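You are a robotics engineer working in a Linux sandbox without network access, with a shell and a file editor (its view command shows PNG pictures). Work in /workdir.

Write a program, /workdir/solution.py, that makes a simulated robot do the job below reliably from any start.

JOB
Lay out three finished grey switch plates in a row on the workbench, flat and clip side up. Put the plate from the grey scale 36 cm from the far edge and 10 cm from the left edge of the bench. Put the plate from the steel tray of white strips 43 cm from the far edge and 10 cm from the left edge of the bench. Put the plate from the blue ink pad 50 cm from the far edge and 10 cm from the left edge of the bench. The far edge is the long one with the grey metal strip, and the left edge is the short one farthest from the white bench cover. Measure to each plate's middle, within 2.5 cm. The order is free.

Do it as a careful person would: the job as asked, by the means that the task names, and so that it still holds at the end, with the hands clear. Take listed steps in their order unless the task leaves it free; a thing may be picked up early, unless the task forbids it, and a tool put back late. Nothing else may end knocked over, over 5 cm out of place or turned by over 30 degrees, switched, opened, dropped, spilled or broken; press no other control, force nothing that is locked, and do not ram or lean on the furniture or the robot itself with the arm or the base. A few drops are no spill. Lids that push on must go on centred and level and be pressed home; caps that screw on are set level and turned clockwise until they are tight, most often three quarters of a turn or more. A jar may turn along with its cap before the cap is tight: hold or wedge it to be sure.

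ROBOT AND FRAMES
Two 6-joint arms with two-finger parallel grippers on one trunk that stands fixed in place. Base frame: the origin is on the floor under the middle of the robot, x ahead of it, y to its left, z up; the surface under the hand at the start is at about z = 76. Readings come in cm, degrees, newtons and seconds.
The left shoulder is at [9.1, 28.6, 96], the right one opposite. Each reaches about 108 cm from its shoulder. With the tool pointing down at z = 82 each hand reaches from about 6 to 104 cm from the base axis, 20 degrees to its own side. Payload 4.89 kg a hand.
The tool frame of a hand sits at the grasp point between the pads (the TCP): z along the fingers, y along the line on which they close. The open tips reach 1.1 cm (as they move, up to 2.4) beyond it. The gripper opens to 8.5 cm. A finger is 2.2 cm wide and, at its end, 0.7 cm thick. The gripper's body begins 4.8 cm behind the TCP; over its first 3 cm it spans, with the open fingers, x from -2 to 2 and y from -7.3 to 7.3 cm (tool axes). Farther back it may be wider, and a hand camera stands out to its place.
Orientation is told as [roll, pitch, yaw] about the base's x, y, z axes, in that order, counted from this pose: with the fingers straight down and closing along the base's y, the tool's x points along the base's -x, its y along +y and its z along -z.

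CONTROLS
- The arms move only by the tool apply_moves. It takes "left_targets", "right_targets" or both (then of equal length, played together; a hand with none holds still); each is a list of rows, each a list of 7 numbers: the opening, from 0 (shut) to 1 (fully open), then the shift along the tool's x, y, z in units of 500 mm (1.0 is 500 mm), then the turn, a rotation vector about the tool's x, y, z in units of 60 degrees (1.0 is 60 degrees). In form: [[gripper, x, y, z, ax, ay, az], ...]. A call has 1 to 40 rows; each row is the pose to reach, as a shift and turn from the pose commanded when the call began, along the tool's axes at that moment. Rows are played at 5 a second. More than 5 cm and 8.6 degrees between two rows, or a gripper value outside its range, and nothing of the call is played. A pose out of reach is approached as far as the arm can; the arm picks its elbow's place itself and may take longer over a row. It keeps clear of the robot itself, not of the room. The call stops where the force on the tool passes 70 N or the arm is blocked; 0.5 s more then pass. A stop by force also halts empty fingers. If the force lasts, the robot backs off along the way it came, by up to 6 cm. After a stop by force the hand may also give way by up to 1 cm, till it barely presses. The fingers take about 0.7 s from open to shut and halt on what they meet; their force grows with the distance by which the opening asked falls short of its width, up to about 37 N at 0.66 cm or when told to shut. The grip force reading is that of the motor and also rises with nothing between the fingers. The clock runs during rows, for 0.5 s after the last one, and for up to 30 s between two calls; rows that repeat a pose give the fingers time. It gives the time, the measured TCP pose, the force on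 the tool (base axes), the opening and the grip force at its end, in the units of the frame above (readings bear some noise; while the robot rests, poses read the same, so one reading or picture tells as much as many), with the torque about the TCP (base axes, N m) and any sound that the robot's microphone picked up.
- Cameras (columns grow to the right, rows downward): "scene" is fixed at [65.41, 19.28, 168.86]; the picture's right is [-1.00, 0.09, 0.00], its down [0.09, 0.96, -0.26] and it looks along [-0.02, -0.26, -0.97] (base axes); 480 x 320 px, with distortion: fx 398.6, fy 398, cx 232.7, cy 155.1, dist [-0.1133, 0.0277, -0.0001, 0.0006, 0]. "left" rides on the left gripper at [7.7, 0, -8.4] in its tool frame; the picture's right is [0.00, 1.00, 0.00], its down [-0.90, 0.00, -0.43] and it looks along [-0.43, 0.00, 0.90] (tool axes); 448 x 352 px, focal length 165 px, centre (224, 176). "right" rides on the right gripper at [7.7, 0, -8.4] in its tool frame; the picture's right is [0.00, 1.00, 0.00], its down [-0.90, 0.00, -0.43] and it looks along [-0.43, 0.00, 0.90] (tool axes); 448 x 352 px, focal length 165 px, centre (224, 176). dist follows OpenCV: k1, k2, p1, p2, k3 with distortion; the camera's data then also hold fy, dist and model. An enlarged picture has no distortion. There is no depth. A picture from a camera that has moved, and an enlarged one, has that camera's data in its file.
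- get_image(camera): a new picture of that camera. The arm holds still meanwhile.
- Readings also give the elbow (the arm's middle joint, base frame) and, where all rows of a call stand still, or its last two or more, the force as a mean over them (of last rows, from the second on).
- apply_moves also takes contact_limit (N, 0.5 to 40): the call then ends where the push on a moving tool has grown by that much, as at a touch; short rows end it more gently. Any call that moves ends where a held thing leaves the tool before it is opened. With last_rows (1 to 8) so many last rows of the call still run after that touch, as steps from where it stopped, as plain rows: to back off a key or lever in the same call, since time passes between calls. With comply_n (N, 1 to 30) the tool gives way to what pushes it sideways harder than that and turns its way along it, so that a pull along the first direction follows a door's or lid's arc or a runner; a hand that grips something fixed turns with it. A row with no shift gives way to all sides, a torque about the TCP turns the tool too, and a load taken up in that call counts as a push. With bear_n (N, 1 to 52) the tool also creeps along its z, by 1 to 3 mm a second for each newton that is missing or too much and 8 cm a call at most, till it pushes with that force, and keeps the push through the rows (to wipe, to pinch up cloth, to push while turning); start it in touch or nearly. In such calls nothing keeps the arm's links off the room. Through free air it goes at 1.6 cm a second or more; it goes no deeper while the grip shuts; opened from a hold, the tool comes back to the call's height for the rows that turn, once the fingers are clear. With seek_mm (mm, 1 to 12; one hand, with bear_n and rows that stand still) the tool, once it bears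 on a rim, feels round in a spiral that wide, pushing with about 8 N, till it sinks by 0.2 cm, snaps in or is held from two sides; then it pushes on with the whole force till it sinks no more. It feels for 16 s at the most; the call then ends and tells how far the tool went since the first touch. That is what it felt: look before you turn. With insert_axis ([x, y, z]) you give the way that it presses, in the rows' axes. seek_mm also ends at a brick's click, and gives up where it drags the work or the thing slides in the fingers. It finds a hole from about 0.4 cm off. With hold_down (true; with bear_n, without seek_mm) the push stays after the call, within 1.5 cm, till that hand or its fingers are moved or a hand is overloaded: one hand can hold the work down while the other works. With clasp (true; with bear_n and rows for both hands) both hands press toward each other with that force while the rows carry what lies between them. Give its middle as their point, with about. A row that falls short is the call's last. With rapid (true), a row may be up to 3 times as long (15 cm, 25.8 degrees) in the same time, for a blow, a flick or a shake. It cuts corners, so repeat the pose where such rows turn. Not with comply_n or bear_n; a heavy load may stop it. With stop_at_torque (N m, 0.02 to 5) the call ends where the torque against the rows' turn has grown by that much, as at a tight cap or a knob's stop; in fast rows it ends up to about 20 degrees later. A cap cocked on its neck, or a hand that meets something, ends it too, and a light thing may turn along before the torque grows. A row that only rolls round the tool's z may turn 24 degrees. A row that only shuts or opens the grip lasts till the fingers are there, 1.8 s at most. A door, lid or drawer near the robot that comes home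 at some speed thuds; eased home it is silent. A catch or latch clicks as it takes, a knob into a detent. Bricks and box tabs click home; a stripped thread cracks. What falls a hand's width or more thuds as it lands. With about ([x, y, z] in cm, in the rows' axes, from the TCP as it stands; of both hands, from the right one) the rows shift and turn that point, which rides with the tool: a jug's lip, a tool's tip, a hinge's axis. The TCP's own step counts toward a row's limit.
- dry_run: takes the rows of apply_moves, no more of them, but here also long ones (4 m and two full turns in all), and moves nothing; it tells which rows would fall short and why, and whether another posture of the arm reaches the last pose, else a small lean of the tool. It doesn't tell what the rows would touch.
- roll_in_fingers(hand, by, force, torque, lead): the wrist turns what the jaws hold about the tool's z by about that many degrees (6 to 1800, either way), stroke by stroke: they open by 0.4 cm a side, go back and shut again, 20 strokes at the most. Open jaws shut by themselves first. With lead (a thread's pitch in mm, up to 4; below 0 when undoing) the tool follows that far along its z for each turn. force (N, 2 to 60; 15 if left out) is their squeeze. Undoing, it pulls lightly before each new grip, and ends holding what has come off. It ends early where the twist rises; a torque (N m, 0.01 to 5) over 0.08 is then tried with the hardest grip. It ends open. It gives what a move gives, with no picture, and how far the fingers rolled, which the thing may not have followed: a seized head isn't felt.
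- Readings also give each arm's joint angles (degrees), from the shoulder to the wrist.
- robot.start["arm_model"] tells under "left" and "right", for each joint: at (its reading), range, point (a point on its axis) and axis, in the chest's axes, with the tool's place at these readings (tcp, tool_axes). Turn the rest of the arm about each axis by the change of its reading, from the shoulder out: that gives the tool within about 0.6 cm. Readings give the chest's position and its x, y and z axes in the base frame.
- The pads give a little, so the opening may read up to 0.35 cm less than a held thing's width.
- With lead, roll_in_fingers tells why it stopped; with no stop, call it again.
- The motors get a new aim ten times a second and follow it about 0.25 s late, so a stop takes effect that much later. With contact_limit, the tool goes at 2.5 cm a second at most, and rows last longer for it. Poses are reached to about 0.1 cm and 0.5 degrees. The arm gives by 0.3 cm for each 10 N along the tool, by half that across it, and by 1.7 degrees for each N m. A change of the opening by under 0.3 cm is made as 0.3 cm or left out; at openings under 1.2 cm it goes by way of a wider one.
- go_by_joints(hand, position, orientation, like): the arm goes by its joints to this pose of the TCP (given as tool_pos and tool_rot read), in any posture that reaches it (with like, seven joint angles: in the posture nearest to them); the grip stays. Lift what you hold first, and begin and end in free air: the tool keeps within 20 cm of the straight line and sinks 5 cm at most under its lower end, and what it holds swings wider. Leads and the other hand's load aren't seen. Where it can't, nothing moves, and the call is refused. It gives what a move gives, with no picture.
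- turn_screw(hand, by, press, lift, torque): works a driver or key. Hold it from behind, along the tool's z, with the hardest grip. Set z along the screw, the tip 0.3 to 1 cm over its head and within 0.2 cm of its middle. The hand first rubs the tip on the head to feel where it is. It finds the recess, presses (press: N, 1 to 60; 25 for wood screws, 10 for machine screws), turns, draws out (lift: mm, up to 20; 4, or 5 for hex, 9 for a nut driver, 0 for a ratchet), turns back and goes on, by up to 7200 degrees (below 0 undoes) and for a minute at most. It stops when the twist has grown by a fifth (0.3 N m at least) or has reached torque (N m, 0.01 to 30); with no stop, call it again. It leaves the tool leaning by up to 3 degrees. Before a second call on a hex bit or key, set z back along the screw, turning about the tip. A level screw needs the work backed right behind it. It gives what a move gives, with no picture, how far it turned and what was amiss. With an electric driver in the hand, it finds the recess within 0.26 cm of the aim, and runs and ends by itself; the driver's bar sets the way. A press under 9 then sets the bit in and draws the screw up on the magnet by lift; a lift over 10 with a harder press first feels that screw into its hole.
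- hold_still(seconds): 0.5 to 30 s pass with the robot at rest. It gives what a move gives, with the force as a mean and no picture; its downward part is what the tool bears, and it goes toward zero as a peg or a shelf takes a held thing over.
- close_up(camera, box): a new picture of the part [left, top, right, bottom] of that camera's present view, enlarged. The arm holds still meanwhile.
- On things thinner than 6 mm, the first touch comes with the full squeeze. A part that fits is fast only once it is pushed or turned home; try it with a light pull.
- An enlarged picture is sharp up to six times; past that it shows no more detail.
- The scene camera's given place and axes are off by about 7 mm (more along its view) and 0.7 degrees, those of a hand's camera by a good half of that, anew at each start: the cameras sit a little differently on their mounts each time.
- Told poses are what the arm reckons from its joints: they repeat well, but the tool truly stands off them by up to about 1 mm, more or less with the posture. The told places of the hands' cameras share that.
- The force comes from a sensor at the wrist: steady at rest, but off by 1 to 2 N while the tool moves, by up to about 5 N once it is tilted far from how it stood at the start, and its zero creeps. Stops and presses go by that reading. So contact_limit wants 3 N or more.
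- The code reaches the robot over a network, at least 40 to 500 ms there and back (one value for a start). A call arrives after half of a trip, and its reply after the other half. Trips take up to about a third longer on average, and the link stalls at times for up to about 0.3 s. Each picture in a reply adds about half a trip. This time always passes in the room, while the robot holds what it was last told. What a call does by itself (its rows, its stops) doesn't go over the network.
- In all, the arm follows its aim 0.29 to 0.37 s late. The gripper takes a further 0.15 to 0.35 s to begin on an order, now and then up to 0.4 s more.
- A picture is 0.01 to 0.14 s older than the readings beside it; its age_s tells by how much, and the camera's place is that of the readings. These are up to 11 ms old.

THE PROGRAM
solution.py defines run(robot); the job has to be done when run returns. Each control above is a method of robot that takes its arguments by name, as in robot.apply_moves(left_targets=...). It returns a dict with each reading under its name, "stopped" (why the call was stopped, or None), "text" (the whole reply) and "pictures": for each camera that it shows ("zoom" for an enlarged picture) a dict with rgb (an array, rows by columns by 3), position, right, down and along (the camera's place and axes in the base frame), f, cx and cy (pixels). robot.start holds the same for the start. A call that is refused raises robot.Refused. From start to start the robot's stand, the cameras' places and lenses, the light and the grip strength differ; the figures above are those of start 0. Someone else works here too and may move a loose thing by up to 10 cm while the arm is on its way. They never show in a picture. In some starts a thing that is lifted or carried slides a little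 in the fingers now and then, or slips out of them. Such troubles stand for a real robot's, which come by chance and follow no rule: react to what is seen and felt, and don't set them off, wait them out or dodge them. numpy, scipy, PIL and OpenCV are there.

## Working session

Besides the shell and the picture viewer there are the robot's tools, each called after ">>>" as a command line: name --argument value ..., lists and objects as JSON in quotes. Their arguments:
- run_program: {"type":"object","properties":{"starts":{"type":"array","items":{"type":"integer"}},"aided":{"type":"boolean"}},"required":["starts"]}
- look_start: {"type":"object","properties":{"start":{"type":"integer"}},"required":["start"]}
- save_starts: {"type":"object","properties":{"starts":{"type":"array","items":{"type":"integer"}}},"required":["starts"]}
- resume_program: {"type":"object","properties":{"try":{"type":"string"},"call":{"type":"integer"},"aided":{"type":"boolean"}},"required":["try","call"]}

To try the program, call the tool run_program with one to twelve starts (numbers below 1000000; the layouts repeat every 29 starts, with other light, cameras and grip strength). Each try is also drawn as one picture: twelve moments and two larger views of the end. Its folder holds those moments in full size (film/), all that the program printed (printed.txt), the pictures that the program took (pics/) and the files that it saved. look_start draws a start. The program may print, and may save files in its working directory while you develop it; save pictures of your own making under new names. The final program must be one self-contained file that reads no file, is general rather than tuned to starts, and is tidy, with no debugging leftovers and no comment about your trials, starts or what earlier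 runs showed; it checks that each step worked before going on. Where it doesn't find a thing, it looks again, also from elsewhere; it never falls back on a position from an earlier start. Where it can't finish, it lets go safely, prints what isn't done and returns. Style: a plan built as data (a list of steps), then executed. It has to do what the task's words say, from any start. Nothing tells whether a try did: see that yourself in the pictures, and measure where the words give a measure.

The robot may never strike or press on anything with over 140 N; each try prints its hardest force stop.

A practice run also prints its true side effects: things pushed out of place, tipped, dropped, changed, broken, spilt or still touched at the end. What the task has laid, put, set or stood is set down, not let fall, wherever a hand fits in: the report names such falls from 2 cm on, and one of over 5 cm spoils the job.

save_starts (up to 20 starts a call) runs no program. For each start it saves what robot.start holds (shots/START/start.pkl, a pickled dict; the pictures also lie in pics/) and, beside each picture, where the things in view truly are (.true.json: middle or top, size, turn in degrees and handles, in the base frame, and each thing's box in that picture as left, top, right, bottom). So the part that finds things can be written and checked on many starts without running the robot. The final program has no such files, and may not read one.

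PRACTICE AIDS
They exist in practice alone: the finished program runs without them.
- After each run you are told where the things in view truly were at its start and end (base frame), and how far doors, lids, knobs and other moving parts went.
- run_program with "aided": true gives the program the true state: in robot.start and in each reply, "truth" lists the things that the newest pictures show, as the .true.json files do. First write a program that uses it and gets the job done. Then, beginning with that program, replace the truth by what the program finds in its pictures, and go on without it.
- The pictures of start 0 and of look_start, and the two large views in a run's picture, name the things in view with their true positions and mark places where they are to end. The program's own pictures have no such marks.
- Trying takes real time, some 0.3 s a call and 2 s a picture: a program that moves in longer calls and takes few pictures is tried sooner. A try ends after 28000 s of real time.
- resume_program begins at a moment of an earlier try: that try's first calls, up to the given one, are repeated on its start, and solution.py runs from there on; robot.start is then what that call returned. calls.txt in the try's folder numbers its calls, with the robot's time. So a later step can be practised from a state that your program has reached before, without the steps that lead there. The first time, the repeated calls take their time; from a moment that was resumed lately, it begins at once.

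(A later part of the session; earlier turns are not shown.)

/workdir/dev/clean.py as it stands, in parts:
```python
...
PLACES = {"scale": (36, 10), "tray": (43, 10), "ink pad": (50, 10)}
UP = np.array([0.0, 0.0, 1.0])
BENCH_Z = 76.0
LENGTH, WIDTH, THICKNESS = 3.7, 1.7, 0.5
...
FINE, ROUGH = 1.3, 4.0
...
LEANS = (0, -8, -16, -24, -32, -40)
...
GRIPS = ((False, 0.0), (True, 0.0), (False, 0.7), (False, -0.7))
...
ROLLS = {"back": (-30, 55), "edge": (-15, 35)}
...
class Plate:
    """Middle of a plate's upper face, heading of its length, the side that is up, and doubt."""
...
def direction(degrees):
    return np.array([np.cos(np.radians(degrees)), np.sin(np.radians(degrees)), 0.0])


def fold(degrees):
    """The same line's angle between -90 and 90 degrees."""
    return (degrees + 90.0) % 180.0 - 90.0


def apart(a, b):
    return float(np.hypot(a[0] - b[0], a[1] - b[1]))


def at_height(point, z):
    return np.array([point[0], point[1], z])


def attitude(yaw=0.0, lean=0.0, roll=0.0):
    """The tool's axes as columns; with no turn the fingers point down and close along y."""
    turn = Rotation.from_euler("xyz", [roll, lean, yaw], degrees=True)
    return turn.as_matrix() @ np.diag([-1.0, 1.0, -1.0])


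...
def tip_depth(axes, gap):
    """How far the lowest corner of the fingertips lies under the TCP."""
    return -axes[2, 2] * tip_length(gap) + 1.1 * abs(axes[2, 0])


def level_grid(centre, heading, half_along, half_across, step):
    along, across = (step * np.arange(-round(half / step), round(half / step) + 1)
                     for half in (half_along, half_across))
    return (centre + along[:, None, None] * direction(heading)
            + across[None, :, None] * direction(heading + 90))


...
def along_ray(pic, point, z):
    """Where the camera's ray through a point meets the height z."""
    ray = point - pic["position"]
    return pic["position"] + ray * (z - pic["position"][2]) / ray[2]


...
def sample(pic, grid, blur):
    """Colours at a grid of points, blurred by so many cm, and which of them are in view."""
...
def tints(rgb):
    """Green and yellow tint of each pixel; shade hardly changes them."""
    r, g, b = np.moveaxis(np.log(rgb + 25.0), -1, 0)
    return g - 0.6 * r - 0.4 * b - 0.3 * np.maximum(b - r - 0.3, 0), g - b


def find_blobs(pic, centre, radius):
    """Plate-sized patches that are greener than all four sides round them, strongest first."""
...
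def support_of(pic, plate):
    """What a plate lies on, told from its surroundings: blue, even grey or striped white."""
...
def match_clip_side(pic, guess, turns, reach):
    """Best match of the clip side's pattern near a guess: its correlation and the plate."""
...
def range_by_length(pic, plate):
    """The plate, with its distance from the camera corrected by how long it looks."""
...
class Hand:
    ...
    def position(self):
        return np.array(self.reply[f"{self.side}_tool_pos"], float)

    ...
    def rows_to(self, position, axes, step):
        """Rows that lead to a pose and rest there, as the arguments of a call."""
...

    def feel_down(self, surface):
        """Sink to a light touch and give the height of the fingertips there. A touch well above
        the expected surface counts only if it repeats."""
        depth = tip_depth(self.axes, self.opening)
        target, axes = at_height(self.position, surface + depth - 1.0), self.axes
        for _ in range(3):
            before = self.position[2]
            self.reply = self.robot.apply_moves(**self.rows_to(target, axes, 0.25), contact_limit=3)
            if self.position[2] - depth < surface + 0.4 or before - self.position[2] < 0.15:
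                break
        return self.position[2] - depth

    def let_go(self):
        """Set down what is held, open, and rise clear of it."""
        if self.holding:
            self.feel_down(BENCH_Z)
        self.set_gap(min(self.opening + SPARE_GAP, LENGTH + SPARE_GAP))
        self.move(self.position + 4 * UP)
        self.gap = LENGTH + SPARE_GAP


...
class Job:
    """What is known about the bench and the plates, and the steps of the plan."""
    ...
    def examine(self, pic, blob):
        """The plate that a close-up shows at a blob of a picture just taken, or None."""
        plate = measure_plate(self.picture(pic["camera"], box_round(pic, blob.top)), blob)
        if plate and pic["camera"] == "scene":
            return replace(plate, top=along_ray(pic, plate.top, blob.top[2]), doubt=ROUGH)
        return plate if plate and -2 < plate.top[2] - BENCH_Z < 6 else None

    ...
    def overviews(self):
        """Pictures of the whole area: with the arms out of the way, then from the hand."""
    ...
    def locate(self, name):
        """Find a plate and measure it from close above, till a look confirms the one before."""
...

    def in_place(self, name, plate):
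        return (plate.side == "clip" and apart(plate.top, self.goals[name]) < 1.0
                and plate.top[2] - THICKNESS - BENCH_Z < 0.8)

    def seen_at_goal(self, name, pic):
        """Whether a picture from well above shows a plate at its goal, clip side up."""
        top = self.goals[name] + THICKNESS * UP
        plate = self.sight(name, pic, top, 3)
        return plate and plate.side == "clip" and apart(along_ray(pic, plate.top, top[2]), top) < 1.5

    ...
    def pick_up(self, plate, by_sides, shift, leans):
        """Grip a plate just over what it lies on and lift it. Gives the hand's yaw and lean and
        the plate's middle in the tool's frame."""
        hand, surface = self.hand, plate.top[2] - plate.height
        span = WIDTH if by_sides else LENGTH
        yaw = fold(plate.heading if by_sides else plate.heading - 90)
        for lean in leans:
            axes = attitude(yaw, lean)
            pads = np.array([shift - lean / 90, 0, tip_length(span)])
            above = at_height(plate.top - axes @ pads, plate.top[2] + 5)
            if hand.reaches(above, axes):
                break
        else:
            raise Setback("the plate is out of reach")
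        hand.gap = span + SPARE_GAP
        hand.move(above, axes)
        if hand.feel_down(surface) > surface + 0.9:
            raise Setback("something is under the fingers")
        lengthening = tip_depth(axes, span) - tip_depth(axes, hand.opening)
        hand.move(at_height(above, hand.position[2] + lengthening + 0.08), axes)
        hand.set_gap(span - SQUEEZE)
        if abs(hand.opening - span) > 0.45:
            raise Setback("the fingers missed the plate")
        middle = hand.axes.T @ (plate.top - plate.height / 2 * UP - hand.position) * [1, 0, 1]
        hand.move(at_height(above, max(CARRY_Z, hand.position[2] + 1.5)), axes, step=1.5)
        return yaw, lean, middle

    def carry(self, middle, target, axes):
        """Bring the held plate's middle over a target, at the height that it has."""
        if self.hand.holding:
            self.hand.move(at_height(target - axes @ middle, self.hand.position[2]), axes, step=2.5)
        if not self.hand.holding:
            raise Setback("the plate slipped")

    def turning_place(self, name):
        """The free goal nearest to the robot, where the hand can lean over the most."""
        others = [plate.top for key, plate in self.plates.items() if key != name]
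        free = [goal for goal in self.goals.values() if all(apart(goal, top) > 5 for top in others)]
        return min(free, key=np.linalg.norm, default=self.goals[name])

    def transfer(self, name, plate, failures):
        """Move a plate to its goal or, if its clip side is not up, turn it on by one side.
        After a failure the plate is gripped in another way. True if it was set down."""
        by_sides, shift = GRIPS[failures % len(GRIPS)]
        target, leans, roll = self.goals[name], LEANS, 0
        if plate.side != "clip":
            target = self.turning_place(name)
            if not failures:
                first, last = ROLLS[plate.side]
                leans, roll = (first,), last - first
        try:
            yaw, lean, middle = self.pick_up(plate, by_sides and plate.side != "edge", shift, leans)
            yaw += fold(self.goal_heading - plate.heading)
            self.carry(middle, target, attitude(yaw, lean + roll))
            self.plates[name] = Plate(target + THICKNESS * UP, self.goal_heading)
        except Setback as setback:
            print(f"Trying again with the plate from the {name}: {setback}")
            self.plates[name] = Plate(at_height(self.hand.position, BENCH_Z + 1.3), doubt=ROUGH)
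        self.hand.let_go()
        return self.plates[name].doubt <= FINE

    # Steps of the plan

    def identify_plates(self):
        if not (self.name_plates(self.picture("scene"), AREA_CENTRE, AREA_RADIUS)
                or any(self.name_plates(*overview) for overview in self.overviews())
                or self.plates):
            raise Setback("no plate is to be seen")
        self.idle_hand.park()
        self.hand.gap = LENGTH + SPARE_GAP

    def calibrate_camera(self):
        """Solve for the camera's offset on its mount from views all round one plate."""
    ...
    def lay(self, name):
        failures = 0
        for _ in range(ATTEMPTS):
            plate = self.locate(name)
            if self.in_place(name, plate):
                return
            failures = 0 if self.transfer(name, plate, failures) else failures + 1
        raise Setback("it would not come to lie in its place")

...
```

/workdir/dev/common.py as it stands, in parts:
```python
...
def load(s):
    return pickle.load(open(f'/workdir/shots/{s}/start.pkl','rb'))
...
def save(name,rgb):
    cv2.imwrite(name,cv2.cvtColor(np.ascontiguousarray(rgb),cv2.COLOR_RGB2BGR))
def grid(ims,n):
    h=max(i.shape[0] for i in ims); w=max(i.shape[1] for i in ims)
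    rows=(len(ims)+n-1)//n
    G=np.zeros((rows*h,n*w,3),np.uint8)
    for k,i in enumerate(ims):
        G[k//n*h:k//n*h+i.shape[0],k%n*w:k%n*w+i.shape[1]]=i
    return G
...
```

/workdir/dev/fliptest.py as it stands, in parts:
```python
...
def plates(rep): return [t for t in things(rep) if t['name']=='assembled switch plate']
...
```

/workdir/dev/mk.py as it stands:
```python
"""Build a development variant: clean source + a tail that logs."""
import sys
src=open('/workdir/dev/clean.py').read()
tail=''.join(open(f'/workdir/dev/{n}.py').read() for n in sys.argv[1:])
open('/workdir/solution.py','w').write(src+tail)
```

```bash
cd /workdir && awk '/locate\(tray\)/{f=1} f' runs/009_start9/notes.txt | cut -c1-215 | grep -v "^[0-9.]* examine" | head -90
```

```text
97.6 locate(tray) -> P([41.09, 5.1, 77.92],90,clip) @[41.19, 5.07, 84.16] [0.0, 0.0, 0.0] o=5.52 F=[-0.4, -0.7, 1.3] 
101.2 move([41.09, 5.1, 82.92],M) -> None @[41.03, 5.1, 82.99] [0.0, 0.0, 0.0] o=5.52 F=[-0.6, 0.3, 1.0] 
105.4 feel_down(77.42) -> 77.54 @[41.0, 5.06, 79.57] [0.0, 0.0, 0.0] o=5.52 F=[-0.2, -0.5, 1.4] stopped in row 16 (left hand): the force on the to
107.0 move([41.09, 5.1, 79.94],M) -> None @[41.13, 5.09, 79.92] [0.0, 0.0, 0.0] o=5.52 F=[-0.6, -0.3, 0.1] 
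108.8 set_gap(2.80) -> None @[41.12, 5.09, 79.93] [0.0, 0.0, 0.0] o=3.67 F=[-0.5, 0.1, 0.4] 
110.6 move([41.09, 5.1, 82.0],M) -> None @[41.12, 5.09, 82.07] [0.0, 0.0, 0.0] o=3.67 F=[0.0, -0.6, 0.2] 
110.6 pick_up(P([41.09, 5.1, 77.92],90,clip),False,0.00,(0,-8,-16,-24,-32,-40)) -> (0.00,0,[0.03, 0.0, 2.26]) @[41.12, 5.09, 82.07] [0.0, 0.0, 0.0] o=3.67 F=[0.0, -0.6, 0.2] 
move([67.0, 15.05, 82.07],M) !! stopped in row 11 (left hand): the held thing left the tool; the commanded pose is now the measured one
115.3 set_gap(4.59) -> None @[63.71, 13.88, 81.98] [0.0, 0.0, 0.0] o=4.6 F=[-0.2, 0.4, 0.1] 
117.1 move([63.71, 13.88, 85.98]) -> None @[63.72, 13.9, 86.01] [0.0, 0.0, 0.0] o=4.6 F=[-0.2, -0.7, 0.3] 
117.1 transfer(tray,P([41.09, 5.1, 77.92],90,clip),0) -> False @[63.72, 13.9, 86.01] [0.0, 0.0, 0.0] o=4.6 F=[-0.2, -0.7, 0.3] 
119.6 move([68.71, 13.88, 99.3],M) -> None @[68.7, 13.92, 99.3] [0.0, 0.0, 0.0] o=5.52 F=[-0.3, 1.1, 0.2] 
126.0 move([61.68, 12.77, 82.71],M) -> None @[61.69, 12.73, 82.7] [0.0, 0.1, 60.1] o=5.52 F=[-0.6, -0.2, 1.1] 
126.0 locate(tray) -> P([61.59, 12.87, 76.48],150,back) @[61.69, 12.73, 82.7] [0.0, 0.1, 60.1] o=5.52 F=[-0.6, -0.2, 1.1] 
131.7 move([61.59, 12.87, 81.48],M) -> None @[61.53, 12.85, 81.47] [-0.1, 0.2, -29.8] o=3.53 F=[0.2, -0.3, 0.9] 
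135.7 feel_down(75.98) -> 75.96 @[61.61, 12.81, 78.3] [-0.1, 0.2, -29.7] o=3.53 F=[-0.3, -0.1, 1.6] stopped in row 15 (left hand): the force on the to
137.2 move([61.59, 12.87, 78.5],M) -> None @[61.6, 12.94, 78.46] [0.0, -0.1, -30.2] o=3.53 F=[0.0, 0.2, 0.2] 
139.1 set_gap(0.80) -> None @[61.6, 12.94, 78.49] [-0.1, -0.1, -30.2] o=1.64 F=[-0.1, 0.0, 0.6] 
141.0 move([61.59, 12.87, 82.0],M) -> None @[61.52, 12.85, 82.02] [-0.1, -0.1, -29.8] o=1.64 F=[-0.6, 0.3, -0.2] 
141.0 pick_up(P([61.59, 12.87, 76.48],150,back),True,0.00,(0,-8,-16,-24,-32,-40)) -> (-29.90,0,[-0.02, -0.0, 2.26]) @[61.52, 12.85, 82.02] [-0.1, -0.1, -29.8] o=1.64 F=[-0.6, 0.3, -0.2] 
143.8 move([59.97, 15.12, 82.02],M) -> None @[60.05, 15.12, 81.99] [0.0, 0.2, -90.3] o=1.64 F=[0.1, 0.3, 0.4] 
148.2 feel_down(76.00) -> 76.05 @[60.0, 15.12, 78.51] [0.0, 0.2, -90.3] o=1.64 F=[0.2, -0.1, 1.9] stopped in row 17 (left hand): the force on the to
150.1 set_gap(3.44) -> None @[59.99, 15.12, 78.51] [0.0, 0.2, -90.3] o=3.4 F=[0.2, -0.1, 0.9] 
151.8 move([59.99, 15.12, 82.51]) -> None @[59.99, 15.12, 82.49] [0.0, 0.2, -90.3] o=3.4 F=[0.5, -0.3, 0.6] 
151.8 transfer(tray,P([61.59, 12.87, 76.48],150,back),1) -> True @[59.99, 15.12, 82.49] [0.0, 0.2, -90.3] o=3.4 F=[0.5, -0.3, 0.6] 
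156.1 move([59.97, 15.1, 82.5],M) -> None @[59.99, 15.11, 82.49] [0.2, 0.1, -0.5] o=5.52 F=[0.0, -0.2, 0.8] 
156.1 locate(tray) -> P([60.02, 15.09, 76.44],90,back) @[59.99, 15.11, 82.49] [0.2, 0.1, -0.5] o=5.52 F=[0.0, -0.2, 0.8] 
159.9 move([59.15, 15.09, 81.44],M) -> None @[59.17, 15.11, 81.51] [-0.2, -30.1, -0.1] o=5.52 F=[-0.8, 0.1, -0.5] 
164.0 feel_down(75.94) -> 75.94 @[59.16, 15.13, 78.25] [-0.1, -30.0, -0.2] o=5.52 F=[-0.1, 0.9, 0.6] stopped in row 16 (left hand): the force on the to
165.6 move([59.15, 15.09, 78.58],M) -> None @[59.13, 15.04, 78.57] [-0.2, -30.0, 0.3] o=5.52 F=[-1.1, -0.1, -0.8] 
167.2 set_gap(2.80) -> None @[59.13, 15.05, 78.57] [-0.2, -30.0, 0.4] o=3.67 F=[-0.6, 0.2, -0.6] 
169.2 move([59.15, 15.09, 82.0],M) -> None @[59.15, 15.04, 82.01] [-0.2, -30.0, 0.3] o=3.67 F=[-0.3, -0.2, -0.7] 
169.2 pick_up(P([60.02, 15.09, 76.44],90,back),False,0.00,(-30)) -> (0.00,-30,[0.41, 0.0, 2.51]) @[59.15, 15.04, 82.01] [-0.2, -30.0, 0.3] o=3.67 F=[-0.3, -0.2, -0.7] 
move([62.26, 15.09, 82.01],M) !! stopped in row 12 (left hand): the held thing left the tool; the commanded pose is now the measured one
174.2 set_gap(4.40) -> None @[62.26, 15.09, 82.07] [0.8, 54.8, 0.1] o=4.41 F=[1.7, 1.0, 1.5] 
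175.7 move([62.26, 15.09, 86.07]) -> None @[62.26, 15.11, 86.06] [0.8, 54.7, 0.1] o=4.41 F=[2.7, 0.5, 0.6] 
175.7 transfer(tray,P([60.02, 15.09, 76.44],90,back),0) -> False @[62.26, 15.11, 86.06] [0.8, 54.7, 0.1] o=4.41 F=[2.7, 0.5, 0.6] 
179.0 move([67.27, 15.08, 99.3],M) -> None @[67.28, 15.08, 99.34] [0.0, 0.0, 0.0] o=5.52 F=[0.6, 0.6, 0.0] 
183.7 move([61.87, 15.81, 82.69],M) -> None @[61.86, 15.79, 82.66] [-0.1, 0.0, -55.0] o=5.52 F=[0.2, 0.0, 1.0] 
183.7 locate(tray) -> P([61.82, 15.76, 76.45],34,clip) @[61.86, 15.79, 82.66] [-0.1, 0.0, -55.0] o=5.52 F=[0.2, 0.0, 1.0] 
189.5 move([61.82, 15.76, 81.45],M) -> None @[61.83, 15.75, 81.45] [0.1, 0.0, 34.0] o=3.53 F=[0.5, 0.3, 0.7] 
193.4 feel_down(75.95) -> 75.95 @[61.79, 15.75, 78.29] [0.1, 0.0, 34.0] o=3.53 F=[0.4, 0.7, 1.8] stopped in row 15 (left hand): the force on the to
195.0 move([61.82, 15.76, 78.49],M) -> None @[61.88, 15.74, 78.49] [0.1, 0.0, 34.0] o=3.53 F=[0.1, 0.3, 1.1] 
196.9 set_gap(0.80) -> None @[61.9, 15.81, 78.51] [0.1, 0.0, 34.0] o=1.64 F=[0.2, -0.1, 1.3] 
move([61.82, 15.76, 82.0],M) !! stopped in row 4 (left hand): the held thing left the tool; the commanded pose is now the measured one
pick_up(P([61.82, 15.76, 76.45],34,clip),True,0.00,(0,-8,-16,-24,-32,-40)) !! stopped in row 4 (left hand): the held thing left the tool; the commanded pose is now the measured one
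200.3 set_gap(2.64) -> None @[61.8, 15.72, 81.93] [0.0, -0.1, 34.0] o=2.65 F=[0.7, 0.2, 0.0] 
202.1 move([61.8, 15.72, 85.93]) -> None @[61.74, 15.74, 85.96] [0.0, -0.2, 34.0] o=2.65 F=[0.1, 0.0, 0.6] 
202.1 transfer(tray,P([61.82, 15.76, 76.45],34,clip),1) -> False @[61.74, 15.74, 85.96] [0.0, -0.2, 34.0] o=2.65 F=[0.1, 0.0, 0.6] 
204.9 move([66.8, 15.73, 99.3],M) -> None @[66.82, 15.74, 99.23] [-0.1, -0.1, 0.1] o=5.52 F=[-0.1, -0.2, -0.2] 
209.3 move([61.55, 16.12, 82.72],M) -> None @[61.59, 16.11, 82.78] [0.0, -0.1, -45.0] o=5.52 F=[0.3, 0.0, 0.8] 
209.3 locate(tray) -> P([61.51, 16.1, 76.46],45,clip) @[61.59, 16.11, 82.78] [0.0, -0.1, -45.0] o=5.52 F=[0.3, 0.0, 0.8] 
212.9 move([62.01, 15.6, 81.46],M) -> None @[61.94, 15.6, 81.44] [0.0, -0.1, -44.9] o=5.52 F=[-0.6, 0.7, 0.9] 
217.1 feel_down(75.96) -> 75.96 @[61.94, 15.67, 77.99] [0.0, -0.1, -44.9] o=5.52 F=[-0.7, -0.1, 1.7] stopped in row 16 (left hand): the force on the to
218.7 move([62.01, 15.6, 78.36],M) -> None @[62.07, 15.56, 78.34] [-0.3, 0.3, -45.4] o=5.52 F=[-0.4, 0.0, 1.2] 
221.1 set_gap(2.80) -> None @[62.07, 15.56, 78.36] [-0.3, 0.3, -45.4] o=3.67 F=[-0.8, -0.1, 1.0] 
move([62.01, 15.6, 82.0],M) !! stopped in row 4 (left hand): the held thing left the tool; the commanded pose is now the measured one
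pick_up(P([61.51, 16.1, 76.46],45,clip),False,0.70,(0,-8,-16,-24,-32,-40)) !! stopped in row 4 (left hand): the held thing left the tool; the commanded pose is now the measured one
224.8 set_gap(4.40) -> None @[61.97, 15.59, 81.97] [0.4, 0.1, -44.9] o=4.41 F=[0.3, -0.1, -0.1] 
226.3 move([61.97, 15.59, 85.97]) -> None @[61.93, 15.58, 85.97] [0.4, 0.1, -44.9] o=4.41 F=[0.6, 0.1, 0.3] 
226.3 transfer(tray,P([61.51, 16.1, 76.46],45,clip),2) -> False @[61.93, 15.58, 85.97] [0.4, 0.1, -44.9] o=4.41 F=[0.6, 0.1, 0.3] 
229.3 move([66.97, 15.59, 99.3],M) -> None @[67.02, 15.57, 99.33] [0.1, -0.1, 0.1] o=5.52 F=[-0.6, -0.1, 0.8] 
234.5 move([62.38, 15.34, 82.69],M) -> None @[62.3, 15.38, 82.7] [0.0, 0.1, -57.2] o=5.52 F=[0.0, 0.7, 0.6] 
234.5 locate(tray) -> P([62.34, 15.3, 76.44],33,clip) @[62.3, 15.38, 82.7] [0.0, 0.1, -57.2] o=5.52 F=[0.0, 0.7, 0.6] 
237.9 move([61.96, 15.88, 81.44],M) -> None @[61.97, 15.84, 81.41] [0.0, 0.1, -57.2] o=5.52 F=[0.5, -0.8, 0.2] 
242.1 feel_down(75.94) -> 75.96 @[61.96, 15.83, 77.99] [0.0, 0.1, -57.2] o=5.52 F=[-0.6, 0.2, 1.5] stopped in row 16 (left hand): the force on the to
243.6 move([61.96, 15.88, 78.36],M) -> None @[61.95, 15.83, 78.36] [-0.4, -0.3, -56.7] o=5.52 F=[0.8, -0.1, 0.1] 
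246.3 set_gap(2.80) -> None @[61.95, 15.82, 78.36] [-0.3, -0.3, -56.7] o=3.67 F=[0.8, -0.2, 0.1] 
248.2 move([61.96, 15.88, 82.0],M) -> None @[61.97, 15.88, 81.95] [0.0, 0.1, -57.2] o=3.67 F=[-0.4, 0.2, 0.2] 
248.2 pick_up(P([62.34, 15.3, 76.44],33,clip),False,-0.70,(0,-8,-16,-24,-32,-40)) -> (-57.00,0,[-0.64, 0.0, 2.17]) @[61.97, 15.88, 81.95] [0.0, 0.1, -57.2] o=3.67 F=[-0.4, 0.2, 0.2] 
251.3 move([66.33, 15.06, 81.95],M) -> None @[66.34, 15.09, 81.97] [0.2, -0.2, -0.4] o=3.67 F=[0.1, -0.3, -0.1] 
255.7 feel_down(76.00) -> 76.05 @[66.34, 15.08, 78.38] [0.1, -0.2, -0.5] o=3.67 F=[-0.4, 0.1, 1.7] stopped in row 17 (left hand): the force on the to
257.4 set_gap(5.47) -> None @[66.34, 15.08, 78.39] [0.2, -0.2, -0.5] o=5.52 F=[-0.4, 0.1, 0.4] 
259.2 move([66.34, 15.08, 82.39]) -> None @[66.3, 15.1, 82.34] [0.1, -0.2, -0.5] o=5.52 F=[-0.1, -0.2, 0.0] 
259.2 transfer(tray,P([62.34, 15.3, 76.44],33,clip),3) -> True @[66.3, 15.1, 82.34] [0.1, -0.2, -0.5] o=5.52 F=[-0.1, -0.2, 0.0] 
261.3 move([66.97, 15.05, 82.5],M) -> None @[66.98, 15.05, 82.54] [0.2, -0.1, 0.0] o=5.52 F=[-0.7, 0.2, 0.4] 
261.3 locate(tray) -> P([66.98, 15.15, 76.48],89,clip) @[66.98, 15.05, 82.54] [0.2, -0.1, 0.0] o=5.52 F=[-0.7, 0.2, 0.4] 
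265.6 move([69.6, -2.88, 83.91],M) -> None @[69.59, -2.84, 83.97] [-0.2, 0.0, 0.0] o=5.52 F=[-0.7, -0.1, -0.3] 
265.6 locate(ink pad) -> P([69.66, -2.87, 77.89],90,clip) @[69.59, -2.84, 83.97] [-0.2, 0.0, 0.0] o=5.52 F=[-0.7, -0.1, -0.3] 
269.2 move([69.66, -2.87, 82.89],M) -> None @[69.68, -2.88, 82.86] [-0.3, 0.0, 0.0] o=5.52 F=[-0.4, 0.4, 0.7] 
273.6 feel_down(77.39) -> 77.35 @[69.68, -2.86, 79.38] [-0.2, 0.0, 0.0] o=5.52 F=[0.6, 0.1, 1.2] stopped in row 16 (left hand): the force on the to
275.1 move([69.66, -2.87, 79.75],M) -> None @[69.67, -2.84, 79.77] [0.3, -0.1, 0.0] o=5.52 F=[-0.3, -0.2, 0.3] 
276.9 set_gap(2.80) -> None @[69.68, -2.85, 79.77] [0.3, 0.4, 0.0] o=3.67 F=[-0.4, -0.3, 0.9] 
278.6 move([69.66, -2.87, 82.0],M) -> None @[69.67, -2.88, 81.98] [0.3, -0.1, 0.0] o=3.67 F=[0.1, 0.3, -0.1] 
278.6 pick_up(P([69.66, -2.87, 77.89],90,clip),False,0.00,(0,-8,-16,-24,-32,-40)) -> (0.00,0,[0.0, -0.0, 2.13]) @[69.67, -2.88, 81.98] [0.3, -0.1, 0.0] o=3.67 F=[0.1, 0.3, -0.1] 
281.7 move([59.97, 15.1, 81.98],M) -> None @[59.96, 15.13, 81.83] [-0.4, -0.2, -0.5] o=3.67 F=[0.1, -0.5, 0.2] 
286.0 feel_down(76.00) -> 76.08 @[59.95, 15.1, 78.41] [-0.4, -0.2, -0.5] o=3.67 F=[0.1, 0.0, 1.1] stopped in row 17 (left hand): the force on the to
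287.7 set_gap(5.47) -> None @[59.95, 15.1, 78.41] [-0.4, -0.2, -0.5] o=5.52 F=[-0.2, 0.1, 0.5] 
289.4 move([59.95, 15.1, 82.41]) -> None @[59.95, 15.08, 82.43] [-0.4, -0.2, -0.5] o=5.52 F=[0.1, 0.5, 0.0] 
289.4 transfer(ink pad,P([69.66, -2.87, 77.89],90,clip),0) -> True @[59.95, 15.08, 82.43] [-0.4, -0.2, -0.5] o=5.52 F=[0.1, 0.5, 0.0] 
```

```bash
cd /workdir && grep -h "locate\|feel_down\|!!\|set_gap" runs/009_start5/notes.txt | cut -c1-170 | sed -n 7,15p;  echo; grep -h "locate\|feel_down\|!!\|set_gap" runs/009_start8/notes.txt | cut -c1-170 | tail -14
```

```text
72.0 locate(scale) -> P([73.56, 9.76, 76.26],90,clip) @[73.7, 9.87, 82.51] [0.1, -0.1, -0.7] o=5.48 F=[-0.4, 0.2, 0.1] 
79.4 locate(tray) -> P([41.01, -0.05, 77.78],90,clip) @[40.89, -0.11, 83.97] [0.1, 0.1, 0.4] o=5.48 F=[-0.1, 0.3, 0.3] 
85.6 feel_down(77.28) -> 77.54 @[41.06, -0.08, 79.58] [0.1, 0.1, -0.1] o=5.48 F=[0.3, 0.0, 0.5] stopped in row 15 (left hand): the force on the to
88.5 set_gap(2.80) -> None @[41.03, -0.1, 79.99] [0.1, -0.4, -0.1] o=3.68 F=[-0.2, -0.1, -0.1] 
99.2 feel_down(76.00) -> 76.52 @[66.76, 9.95, 78.84] [0.0, -0.1, -0.2] o=2.8 F=[-0.3, 0.4, 0.9] stopped in row 2 (left hand): the force on the too
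100.8 set_gap(4.60) -> None @[66.77, 9.95, 78.85] [0.0, -0.1, -0.2] o=4.6 F=[-0.2, 0.5, 0.4] 
107.0 locate(tray) -> P([66.65, 10.25, 76.27],81,clip) @[66.56, 10.28, 82.42] [0.0, -0.1, -9.1] o=5.48 F=[0.0, 0.2, 0.4] 
110.3 locate(ink pad) -> P([69.55, -8.06, 77.72],90,clip) @[69.54, -8.08, 83.75] [-0.1, 0.2, -0.3] o=5.48 F=[0.4, 0.7, 0.4] 
116.5 feel_down(77.22) -> 77.33 @[69.64, -8.06, 79.37] [-0.1, 0.2, 0.2] o=5.52 F=[0.1, 0.8, 1.2] stopped in row 15 (left hand): the force on the to

93.0 feel_down(76.00) -> 76.06 @[66.68, 9.78, 78.39] [-0.1, 0.1, -0.8] o=3.67 F=[0.4, -0.8, 0.7] stopped in row 17 (left hand): the force on the to
94.7 set_gap(5.47) -> None @[66.68, 9.78, 78.4] [-0.1, 0.1, -0.8] o=5.48 F=[-0.1, -0.5, 0.0] 
97.7 locate(tray) -> P([66.7, 9.83, 76.3],89,clip) @[66.62, 9.93, 82.49] [-0.1, 0.1, -0.3] o=5.48 F=[0.0, 0.1, -0.3] 
101.0 locate(ink pad) -> P([69.6, -7.95, 77.68],90,clip) @[69.56, -7.94, 83.69] [-0.1, -0.1, -0.3] o=5.48 F=[-0.3, 0.1, -0.5] 
107.2 feel_down(77.18) -> 77.32 @[69.58, -7.96, 79.36] [-0.1, -0.1, 0.2] o=5.48 F=[-0.6, 0.0, 0.8] stopped in row 16 (left hand): the force on the to
110.2 set_gap(2.80) -> None @[69.62, -7.85, 79.77] [0.2, 0.3, 0.2] o=3.67 F=[-0.6, 0.1, -0.3] 
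move([59.66, 10.0, 81.95],M) !! stopped in row 6 (left hand): the held thing left the tool; the commanded pose is now the measured one
115.2 set_gap(4.59) -> None @[63.45, 3.05, 81.92] [-0.2, -0.2, -0.3] o=4.6 F=[-0.1, -0.1, -0.2] 
125.0 locate(ink pad) -> P([67.26, -3.58, 77.76],87,clip) @[67.26, -3.57, 83.74] [-0.1, -0.1, -3.1] o=5.48 F=[0.2, 0.1, -0.1] 
133.1 feel_down(77.26) -> 77.54 @[67.22, -3.59, 79.88] [-0.1, -0.2, 87.2] o=3.52 F=[-0.6, -0.1, 0.1] stopped in row 14 (left hand): the force on the to
135.8 set_gap(0.80) -> None @[67.32, -3.63, 80.07] [0.2, 0.2, 86.7] o=1.67 F=[-0.1, 0.4, -0.7] 
143.5 feel_down(76.00) -> 76.22 @[59.64, 9.94, 78.68] [0.1, 0.2, 89.2] o=1.65 F=[-0.6, 0.1, 0.5] stopped in row 15 (left hand): the force on the to
145.2 set_gap(3.45) -> None @[59.64, 9.94, 78.68] [0.1, 0.2, 89.2] o=3.48 F=[-0.4, 0.4, -0.6] 
150.1 locate(ink pad) -> P([59.6, 9.92, 76.3],89,clip) @[59.64, 10.01, 82.48] [0.1, 0.0, -0.2] o=5.48 F=[0.5, 0.4, -0.5] 
```

```bash
cd /workdir && python3 - <<'E'
s=open('dev/clean.py').read()
def rep(a,b):
    global s
    assert s.count(a)==1,(s.count(a),a); s=s.replace(a,b)
def between(a,b,new):
    global s
    i=s.index(a); j=s.index(b,i); s=s[:i]+new+s[j:]
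between("    def feel_down(","    def let_go(",'''    def feel_down(self, surface):
        """Sink to a light touch and give the height of the fingertips there. A touch well above
        the expected surface counts only if it repeats."""
        axes, was_holding = self.axes, self.holding
        depth = tip_depth(axes, self.opening)
        target = at_height(self.position, surface + depth - 1.0)
        for _ in range(3):
            before = self.position[2]
            self.reply = self.robot.apply_moves(**self.rows_to(target, axes, 0.25), contact_limit=3)
            if (self.position[2] - depth < surface + 0.4 or before - self.position[2] < 0.15
                    or self.holding != was_holding):
                break
        return self.position[2] - depth

''')
rep("if hand.feel_down(surface) > surface + 0.9:","if hand.feel_down(plate.top[2] - plate.height) > plate.top[2] + 0.4:")
rep("        hand, surface = self.hand, plate.top[2] - plate.height\n        span = WIDTH if by_sides else LENGTH\n","        hand, span = self.hand, WIDTH if by_sides else LENGTH\n")
between("    def in_place(","    def seen_at_goal(",'''    def in_place(self, name, plate):
        return (plate.side == "clip" and apart(plate.top, self.goals[name]) < 1.0
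                and plate.top[2] - THICKNESS - BENCH_Z < 0.8
                and abs(fold(plate.heading - self.goal_heading)) < 15)

''')
between("    def transfer(","    # Steps of the plan",'''    def transfer(self, name, plate, misses):
        """Move a plate to its goal or, if its clip side is not up, turn it on by one side.
        After a miss the plate is gripped in another way. True if it was lifted."""
        by_sides, shift = GRIPS[misses % len(GRIPS)]
        target, leans, roll, lifted = self.goals[name], LEANS, 0, False
        if plate.side != "clip":
            target = self.turning_place(name)
            if not misses:
                first, last = ROLLS[plate.side]
                leans, roll = (first,), last - first
        try:
            yaw, lean, middle = self.pick_up(plate, by_sides and plate.side != "edge", shift, leans)
            lifted = True
            yaw += fold(self.goal_heading - plate.heading)
            self.carry(middle, target, attitude(yaw, lean + roll))
            self.plates[name] = Plate(target + THICKNESS * UP, self.goal_heading)
        except Setback as setback:
            print(f"Trying again with the plate from the {name}: {setback}")
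            self.plates[name] = Plate(at_height(self.hand.position, BENCH_Z + 1.3), doubt=ROUGH)
        self.hand.let_go()
        return lifted

''')
rep("        failures = 0\n","        misses = 0\n")
rep("            failures = 0 if self.transfer(name, plate, failures) else failures + 1","            misses = 0 if self.transfer(name, plate, misses) else misses + 1")
open('dev/clean.py','w').write(s)
E
cat > dev/survey.py <<'E'


def run(robot):
    job=Job(robot); job.identify_plates(); job.calibrate_camera()
    P={k:job.locate(k).top for k in PLACES}
    out=[]
    for n,(pic,c,r) in enumerate(job.overviews()):
        B=find_blobs(pic,c,r); row=[]
        for i,b in enumerate(B[:8]):
            p=job.examine(pic,b); k=[k for k in P if apart(P[k],b.top)<3]
            if p or k: row.append((i,k,support_of(pic,b),p and p.side, None if k else np.round(p.top).tolist()))
        print(n,len(B),row)
E
python3 dev/mk.py survey && python3 -c "import solution"
```

```text
(no output)
```

>>> run_program --starts '[0,1,2]'

```text
start 0: the program ran to its end; ended at 87 s after 122 calls; force stops 0; side effects: none; picture: runs/010_start0/film.png
truly, at the start (base frame, cm): assembled switch plate middle [91.2, 10.0, 78.0], turned 90.0 degrees; workbench top [80.0, -73.0, 76.0], turned 90.0 degrees; assembled switch plate middle [69.6, -3.0, 77.6], turned 90.0 degrees; assembled switch plate middle [41.0, 5.0, 77.8], turned 90.0 degrees; white plastic strip middle [48.8, 2.8, 77.0], turned 180.0 degrees; ink pad middle [66.0, -3.0, 76.8], turned 90.0 degrees; white plastic strip middle [46.4, 2.5, 77.0], turned 180.0 degrees; fitted contact clip middle [69.6, -2.4, 77.7], turned 90.0 degrees; white plastic strip middle [44.0, 2.8, 77.0], turned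 180.0 degrees; white plastic strip middle [41.6, 2.5, 77.0], turned 180.0 degrees; white plastic strip middle [39.2, 2.8, 77.0], turned 180.0 degrees; fitted contact clip middle [41.0, 5.6, 77.9], turned 90.0 degrees; steel tray middle [41.0, 5.0, 77.2], turned 180.0 degrees; white plastic strip middle [36.8, 2.5, 77.0], turned 180.0 degrees; white plastic strip middle [34.4, 2.8, 77.0], turned 180.0 degrees; metal scoop middle [40.0, -45.0, 78.1], turned 90.0 degrees
truly, at the end (base frame, cm): assembled switch plate middle [91.2, 10.0, 78.0], turned 90.0 degrees; workbench top [80.0, -73.0, 76.0], turned 90.0 degrees; assembled switch plate middle [69.6, -3.0, 77.6], turned 90.0 degrees; assembled switch plate middle [41.0, 5.0, 77.8], turned 90.0 degrees; white plastic strip middle [48.8, 2.8, 77.0], turned 180.0 degrees; white plastic strip middle [46.4, 2.5, 77.0], turned 180.0 degrees; white plastic strip middle [44.0, 2.8, 77.0], turned 180.0 degrees; white plastic strip middle [41.6, 2.5, 77.0], turned 180.0 degrees; metal scoop middle [40.0, -45.0, 78.1], turned 90.0 degrees; white plastic strip middle [39.2, 2.8, 77.0], turned 180.0 degrees; fitted contact clip middle [41.0, 5.6, 77.9], turned 90.0 degrees; hand brush middle [37.5, -70.4, 79.9], turned 90.0 degrees; white plastic strip middle [36.8, 2.5, 77.0], turned 180.0 degrees; steel tray middle [41.0, 5.0, 77.2], turned 180.0 degrees; ink pad middle [66.0, -3.0, 76.8], turned 90.0 degrees; fitted contact clip middle [69.6, -2.4, 77.7], turned 90.0 degrees
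truly, parts that move: digital scale tare button slides from 0 (shut) to 2 (open) mm: -0 at the start, -0 to -0 on the way, -0 at the end; pliers handle turns from 0 (shut) to 17 (open) degrees: 0 at the start, 0 to 0 on the way, 0 at the end
0 47 [(2, ['ink pad'], 'ink pad', 'clip', None), (6, ['tray'], 'tray', 'clip', None), (7, [], None, 'clip', [84.0, -31.0, 78.0])]
1 34 [(0, ['tray'], 'tray', 'clip', None)]
2 2 [(0, ['ink pad'], 'ink pad', 'clip', None)]
3 3 [(0, ['scale'], 'scale', 'clip', None)]
4 14 [(3, [], None, 'clip', [83.0, -24.0, 80.0])]
5 3 [(0, ['ink pad'], 'ink pad', 'clip', None)]
6 13 [(0, ['tray'], 'tray', 'clip', None)]

start 1: the program ran to its end; ended at 69 s after 128 calls; force stops 0; side effects: none; picture: runs/010_start1/film.png
truly, at the start (base frame, cm): assembled switch plate middle [86.2, 5.0, 78.0], turned 90.0 degrees; assembled switch plate middle [64.6, -8.0, 77.6], turned 90.0 degrees; assembled switch plate middle [36.0, 0.0, 77.8], turned 90.0 degrees; ink pad middle [61.0, -8.0, 76.8], turned 90.0 degrees; white plastic strip middle [43.8, -2.2, 77.0], turned 180.0 degrees; white plastic strip middle [41.4, -2.5, 77.0], turned 180.0 degrees; white plastic strip middle [39.0, -2.2, 77.0], turned 180.0 degrees; white plastic strip middle [36.6, -2.5, 77.0], turned 180.0 degrees; fitted contact clip middle [36.0, 0.6, 77.9], turned 90.0 degrees; white plastic strip middle [34.2, -2.2, 77.0], turned 180.0 degrees; steel tray middle [36.0, 0.0, 77.2], turned 180.0 degrees; white plastic strip middle [31.8, -2.5, 77.0], turned 180.0 degrees; white plastic strip middle [29.4, -2.2, 77.0], turned 180.0 degrees; red plastic bag middle [82.9, -32.2, 77.4]; digital scale middle [88.0, 5.0, 76.9], turned 90.0 degrees
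truly, at the end (base frame, cm): assembled switch plate middle [86.2, 5.0, 78.0], turned 90.0 degrees; assembled switch plate middle [64.6, -8.0, 77.6], turned 90.0 degrees; assembled switch plate middle [36.0, 0.0, 77.8], turned 90.0 degrees; white plastic strip middle [43.8, -2.2, 77.0], turned 180.0 degrees; white plastic strip middle [41.4, -2.5, 77.0], turned 180.0 degrees; ink pad middle [61.0, -8.0, 76.8], turned 90.0 degrees; white plastic strip middle [39.0, -2.2, 77.0], turned 180.0 degrees; white plastic strip middle [36.6, -2.5, 77.0], turned 180.0 degrees; fitted contact clip middle [36.0, 0.6, 77.9], turned 90.0 degrees; metal scoop middle [35.0, -50.0, 78.1], turned 90.0 degrees; white plastic strip middle [34.2, -2.2, 77.0], turned 180.0 degrees; steel tray middle [36.0, 0.0, 77.2], turned 180.0 degrees; white plastic strip middle [31.8, -2.5, 77.0], turned 180.0 degrees; white plastic strip middle [29.4, -2.2, 77.0], turned 180.0 degrees; hand brush middle [32.5, -75.4, 79.9], turned 90.0 degrees; steel clip dish middle [58.0, -72.5, 76.5], turned 94.0 degrees
truly, parts that move: digital scale tare button slides from 0 (shut) to 2 (open) mm: -0 at the start, -0 to -0 on the way, -0 at the end; pliers handle turns from 0 (shut) to 17 (open) degrees: 0 at the start, 0 to 0 on the way, 0 at the end
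0 74 [(0, ['ink pad'], 'ink pad', 'clip', None), (7, ['tray'], 'tray', 'clip', None)]
1 27 [(0, ['tray'], 'tray', 'clip', None)]
2 1 []
3 6 [(0, ['scale'], 'scale', 'clip', None)]
4 8 [(1, ['scale'], 'scale', 'clip', None), (6, [], None, 'clip', [100.0, -19.0, 78.0])]
5 4 [(0, ['ink pad'], 'ink pad', 'clip', None)]
6 22 [(0, ['tray'], 'tray', 'clip', None)]

start 2: the program ran to its end; ended at 65 s after 119 calls; force stops 0; side effects: none; picture: runs/010_start2/film.png
truly, at the start (base frame, cm): assembled switch plate middle [91.2, 5.0, 78.0], turned 90.0 degrees; workbench top [80.0, -78.0, 76.0], turned 90.0 degrees; assembled switch plate middle [69.6, -8.0, 77.6], turned 90.0 degrees; assembled switch plate middle [41.0, 0.0, 77.8], turned 90.0 degrees; white plastic strip middle [48.8, -2.2, 77.0], turned 180.0 degrees; white plastic strip middle [46.4, -2.5, 77.0], turned 180.0 degrees; white plastic strip middle [44.0, -2.2, 77.0], turned 180.0 degrees; fitted contact clip middle [69.6, -7.4, 77.7], turned 90.0 degrees; ink pad middle [66.0, -8.0, 76.8], turned 90.0 degrees; white plastic strip middle [41.6, -2.5, 77.0], turned 180.0 degrees; fitted contact clip middle [41.0, 0.6, 77.9], turned 90.0 degrees; white plastic strip middle [39.2, -2.2, 77.0], turned 180.0 degrees; steel tray middle [41.0, 0.0, 77.2], turned 180.0 degrees; white plastic strip middle [36.8, -2.5, 77.0], turned 180.0 degrees; white plastic strip middle [34.4, -2.2, 77.0], turned 180.0 degrees; digital scale middle [93.0, 5.0, 76.9], turned 90.0 degrees
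truly, at the end (base frame, cm): assembled switch plate middle [91.2, 5.0, 78.0], turned 90.0 degrees; workbench top [80.0, -78.0, 76.0], turned 90.0 degrees; assembled switch plate middle [69.6, -8.0, 77.6], turned 90.0 degrees; assembled switch plate middle [41.0, 0.0, 77.8], turned 90.0 degrees; white plastic strip middle [48.8, -2.2, 77.0], turned 180.0 degrees; white plastic strip middle [46.4, -2.5, 77.0], turned 180.0 degrees; white plastic strip middle [44.0, -2.2, 77.0], turned 180.0 degrees; white plastic strip middle [41.6, -2.5, 77.0], turned 180.0 degrees; fitted contact clip middle [41.0, 0.6, 77.9], turned 90.0 degrees; white plastic strip middle [39.2, -2.2, 77.0], turned 180.0 degrees; steel tray middle [41.0, 0.0, 77.2], turned 180.0 degrees; metal scoop middle [40.0, -50.0, 78.1], turned 90.0 degrees; white plastic strip middle [36.8, -2.5, 77.0], turned 180.0 degrees; white plastic strip middle [34.4, -2.2, 77.0], turned 180.0 degrees; ink pad middle [66.0, -8.0, 76.8], turned 90.0 degrees; hand brush middle [37.5, -75.4, 79.9], turned 90.0 degrees
truly, parts that move: digital scale tare button slides from 0 (shut) to 2 (open) mm: -0 at the start, -0 to -0 on the way, -0 at the end; pliers handle turns from 0 (shut) to 17 (open) degrees: 0 at the start, 0 to 0 on the way, 0 at the end
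0 77 [(0, ['ink pad'], 'ink pad', 'clip', None), (3, [], None, 'clip', [85.0, -26.0, 78.0]), (4, [], None, 'clip', [83.0, -27.0, 78.0])]
1 19 [(0, ['tray'], 'tray', 'clip', None)]
2 1 [(0, ['ink pad'], 'ink pad', 'clip', None)]
3 5 [(0, ['scale'], 'scale', 'clip', None)]
4 7 [(3, ['scale'], 'scale', 'clip', None)]
5 2 [(0, ['ink pad'], 'ink pad', 'clip', None)]
6 14 [(0, ['tray'], 'tray', 'clip', None)]
```

```bash
cd /workdir/dev && cat > t_fp.py <<'E'
import glob,json,os,pickle,sys
import numpy as np, cv2
import clean as V
from multiprocessing import Pool
np.set_printoptions(precision=2,suppress=True,linewidth=190)
def loadpic(j):
    p={k:(np.array(v) if isinstance(v,list) else v) for k,v in json.load(open(j)).items()}
    p['rgb']=cv2.imread(j[:-5]+'.png')[...,::-1].copy(); p['camera']='scene' if p['position'][2]>140 else 'left'
    return p
def one(j):
    p=loadpic(j); H,W=p['rgb'].shape[:2]
    ray=p['along']+p['right']*(W/2-p['cx'])/p['f']+p['down']*(H/2-p['cy'])/p['f']
    c=V.along_ray(p,p['position']+ray,77.5)
    B=V.find_blobs(dict(p,camera='scene'),c,1.5)
    if not B: return None
    g=B[0]
    _,pl=V.match_clip_side(p,g,np.arange(-18,19,6),0.7)
    sc,pl=V.match_clip_side(p,V.range_by_length(p,pl),np.arange(-4,5,2),0.2)
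    if sc<0.45: return None
    rgb=V.sample(p,V.level_grid(pl.top-1.0*V.direction(pl.heading),pl.heading,0.5,0.5,0.05),0.08)[0]
    L=np.log(rgb+25); gr,ye=V.tints(rgb)
    thumb=V.sample(p,V.level_grid(pl.top,pl.heading,2.6,1.6,0.05),0.02)[0].astype(np.uint8)
    return j,p['camera'],sc,pl.top,gr.mean(),(L[...,0]-L[...,2]).mean(),L.mean(2).std(),rgb.mean(),thumb
if __name__=='__main__':
    J=sorted(glob.glob('/workdir/runs/00[89]*/pics/*_zoom.json')+glob.glob('/workdir/runs/010*/pics/*_zoom.json'))
    print(len(J),os.cpu_count())
    R=[r for r in Pool(4).map(one,J) if r]
    pickle.dump(R,open('fp.pkl','wb'))
E
time python3 t_fp.py && python3 - <<'E'
import pickle,numpy as np
from common import grid,save
np.set_printoptions(precision=3,suppress=True,linewidth=190)
R=pickle.load(open('fp.pkl','rb'))
odd=[r for r in R if r[3][1]<-14 or r[2]<0.62]
good=[r for r in R if not any(r is o for o in odd)]
for cam in ('scene','left'):
    A=np.array([[r[2],*r[4:8]] for r in good if r[1]==cam]); print(cam,len(A),A.min(0),A.max(0))
for r in odd: print(r[0][14:],r[1],round(r[2],2),r[3].round(),np.array(r[4:8]))
save('a.png',grid([r[8] for r in odd]+[r[8] for r in good[::12]],14))
E
```

```text
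391 2
scene 44 [  0.721   0.015  -0.087   0.001 129.581] [  0.938   0.066   0.071   0.023 198.91 ]
left 239 [  0.628   0.022  -0.103   0.001 109.94 ] [  0.923   0.065   0.097   0.05  205.095]
008_start0/pics/140_zoom.json left 0.58 [73. 15. 77.] [  0.026   0.089   0.002 175.3  ]
008_start0/pics/141_zoom.json left 0.6 [67. 14. 77.] [  0.031   0.08    0.002 168.367]
008_start0/pics/142_zoom.json left 0.61 [60. 14. 77.] [  0.031   0.083   0.002 162.923]
010_start0/pics/068_zoom.json scene 0.49 [ 82. -20.  73.] [ -0.315   0.667   0.203 168.475]
010_start0/pics/070_zoom.json scene 0.49 [ 80. -22.  80.] [ -0.537   1.146   0.193 124.227]
010_start0/pics/071_zoom.json scene 0.49 [ 82. -21.  80.] [ -0.454   0.99    0.111 141.553]
010_start0/pics/074_zoom.json scene 0.52 [ 86. -36.  69.] [ -0.555   1.147   0.077 122.112]
010_start0/pics/081_zoom.json left 0.46 [49. -4. 80.] [ -0.032   0.024   0.198 190.204]
010_start0/pics/111_zoom.json left 0.45 [ 86. -23.  76.] [ -0.502   1.068   0.1   126.304]
010_start0/pics/113_zoom.json left 0.61 [ 84. -25.  77.] [ -0.386   0.818   0.136 136.419]
010_start0/pics/114_zoom.json left 0.47 [ 84. -20.  78.] [ -0.511   1.156   0.041 122.345]
010_start0/pics/115_zoom.json left 0.47 [ 84. -24.  79.] [ -0.428   0.897   0.103 137.349]
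010_start0/pics/116_zoom.json left 0.54 [ 82. -23.  78.] [ -0.49    1.055   0.194 122.425]
010_start0/pics/123_zoom.json left 0.46 [ 82. -20.  76.] [ -0.495   1.055   0.114 131.797]
010_start1/pics/072_zoom.json scene 0.54 [ 76. -26.  80.] [ -0.615   1.226   0.128 100.885]
010_start1/pics/074_zoom.json scene 0.52 [ 76. -23.  87.] [ -0.525   0.981   0.187 116.96 ]
010_start1/pics/082_zoom.json left 0.47 [41. 17. 79.] [-0.037  0.192  0.025 70.659]
010_start1/pics/114_zoom.json left 0.58 [95.  3. 79.] [  0.051  -0.063   0.079 126.488]
010_start1/pics/115_zoom.json left 0.46 [ 84. -27.  79.] [ -0.471   0.786   0.201 119.614]
010_start1/pics/125_zoom.json left 0.57 [ 80. -24.  78.] [ -0.385   0.62    0.168 149.938]
010_start1/pics/126_zoom.json left 0.53 [ 77. -28.  79.] [-0.587  1.12   0.158 98.719]
010_start2/pics/066_zoom.json scene 0.65 [ 84. -23.  87.] [ -0.457   0.825   0.101 138.131]
010_start2/pics/067_zoom.json scene 0.61 [ 83. -28.  77.] [ -0.538   1.144   0.136 121.116]
010_start2/pics/068_zoom.json scene 0.51 [ 82. -22.  83.] [ -0.413   0.822   0.149 146.473]
010_start2/pics/076_zoom.json left 0.48 [42. 17. 76.] [-0.016  0.224  0.031 56.733]
010_start2/pics/077_zoom.json left 0.48 [42. 17. 77.] [-0.016  0.222  0.03  51.505]
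010_start2/pics/078_zoom.json left 0.47 [46. 17. 75.] [-0.013  0.226  0.047 68.918]
010_start2/pics/082_zoom.json left 0.53 [52. -5. 75.] [  0.002  -0.049   0.351 175.403]
010_start2/pics/095_zoom.json left 0.51 [96. 24. 73.] [-0.036 -0.255  0.044 58.98 ]
010_start2/pics/106_zoom.json left 0.53 [ 87. -25.  76.] [ -0.349   0.681   0.176 167.642]
010_start2/pics/109_zoom.json left 0.55 [ 97. -27.  79.] [-0.014  0.217  0.047 79.625]
real	0m25.236s
user	0m41.148s
sys	0m8.748s
```

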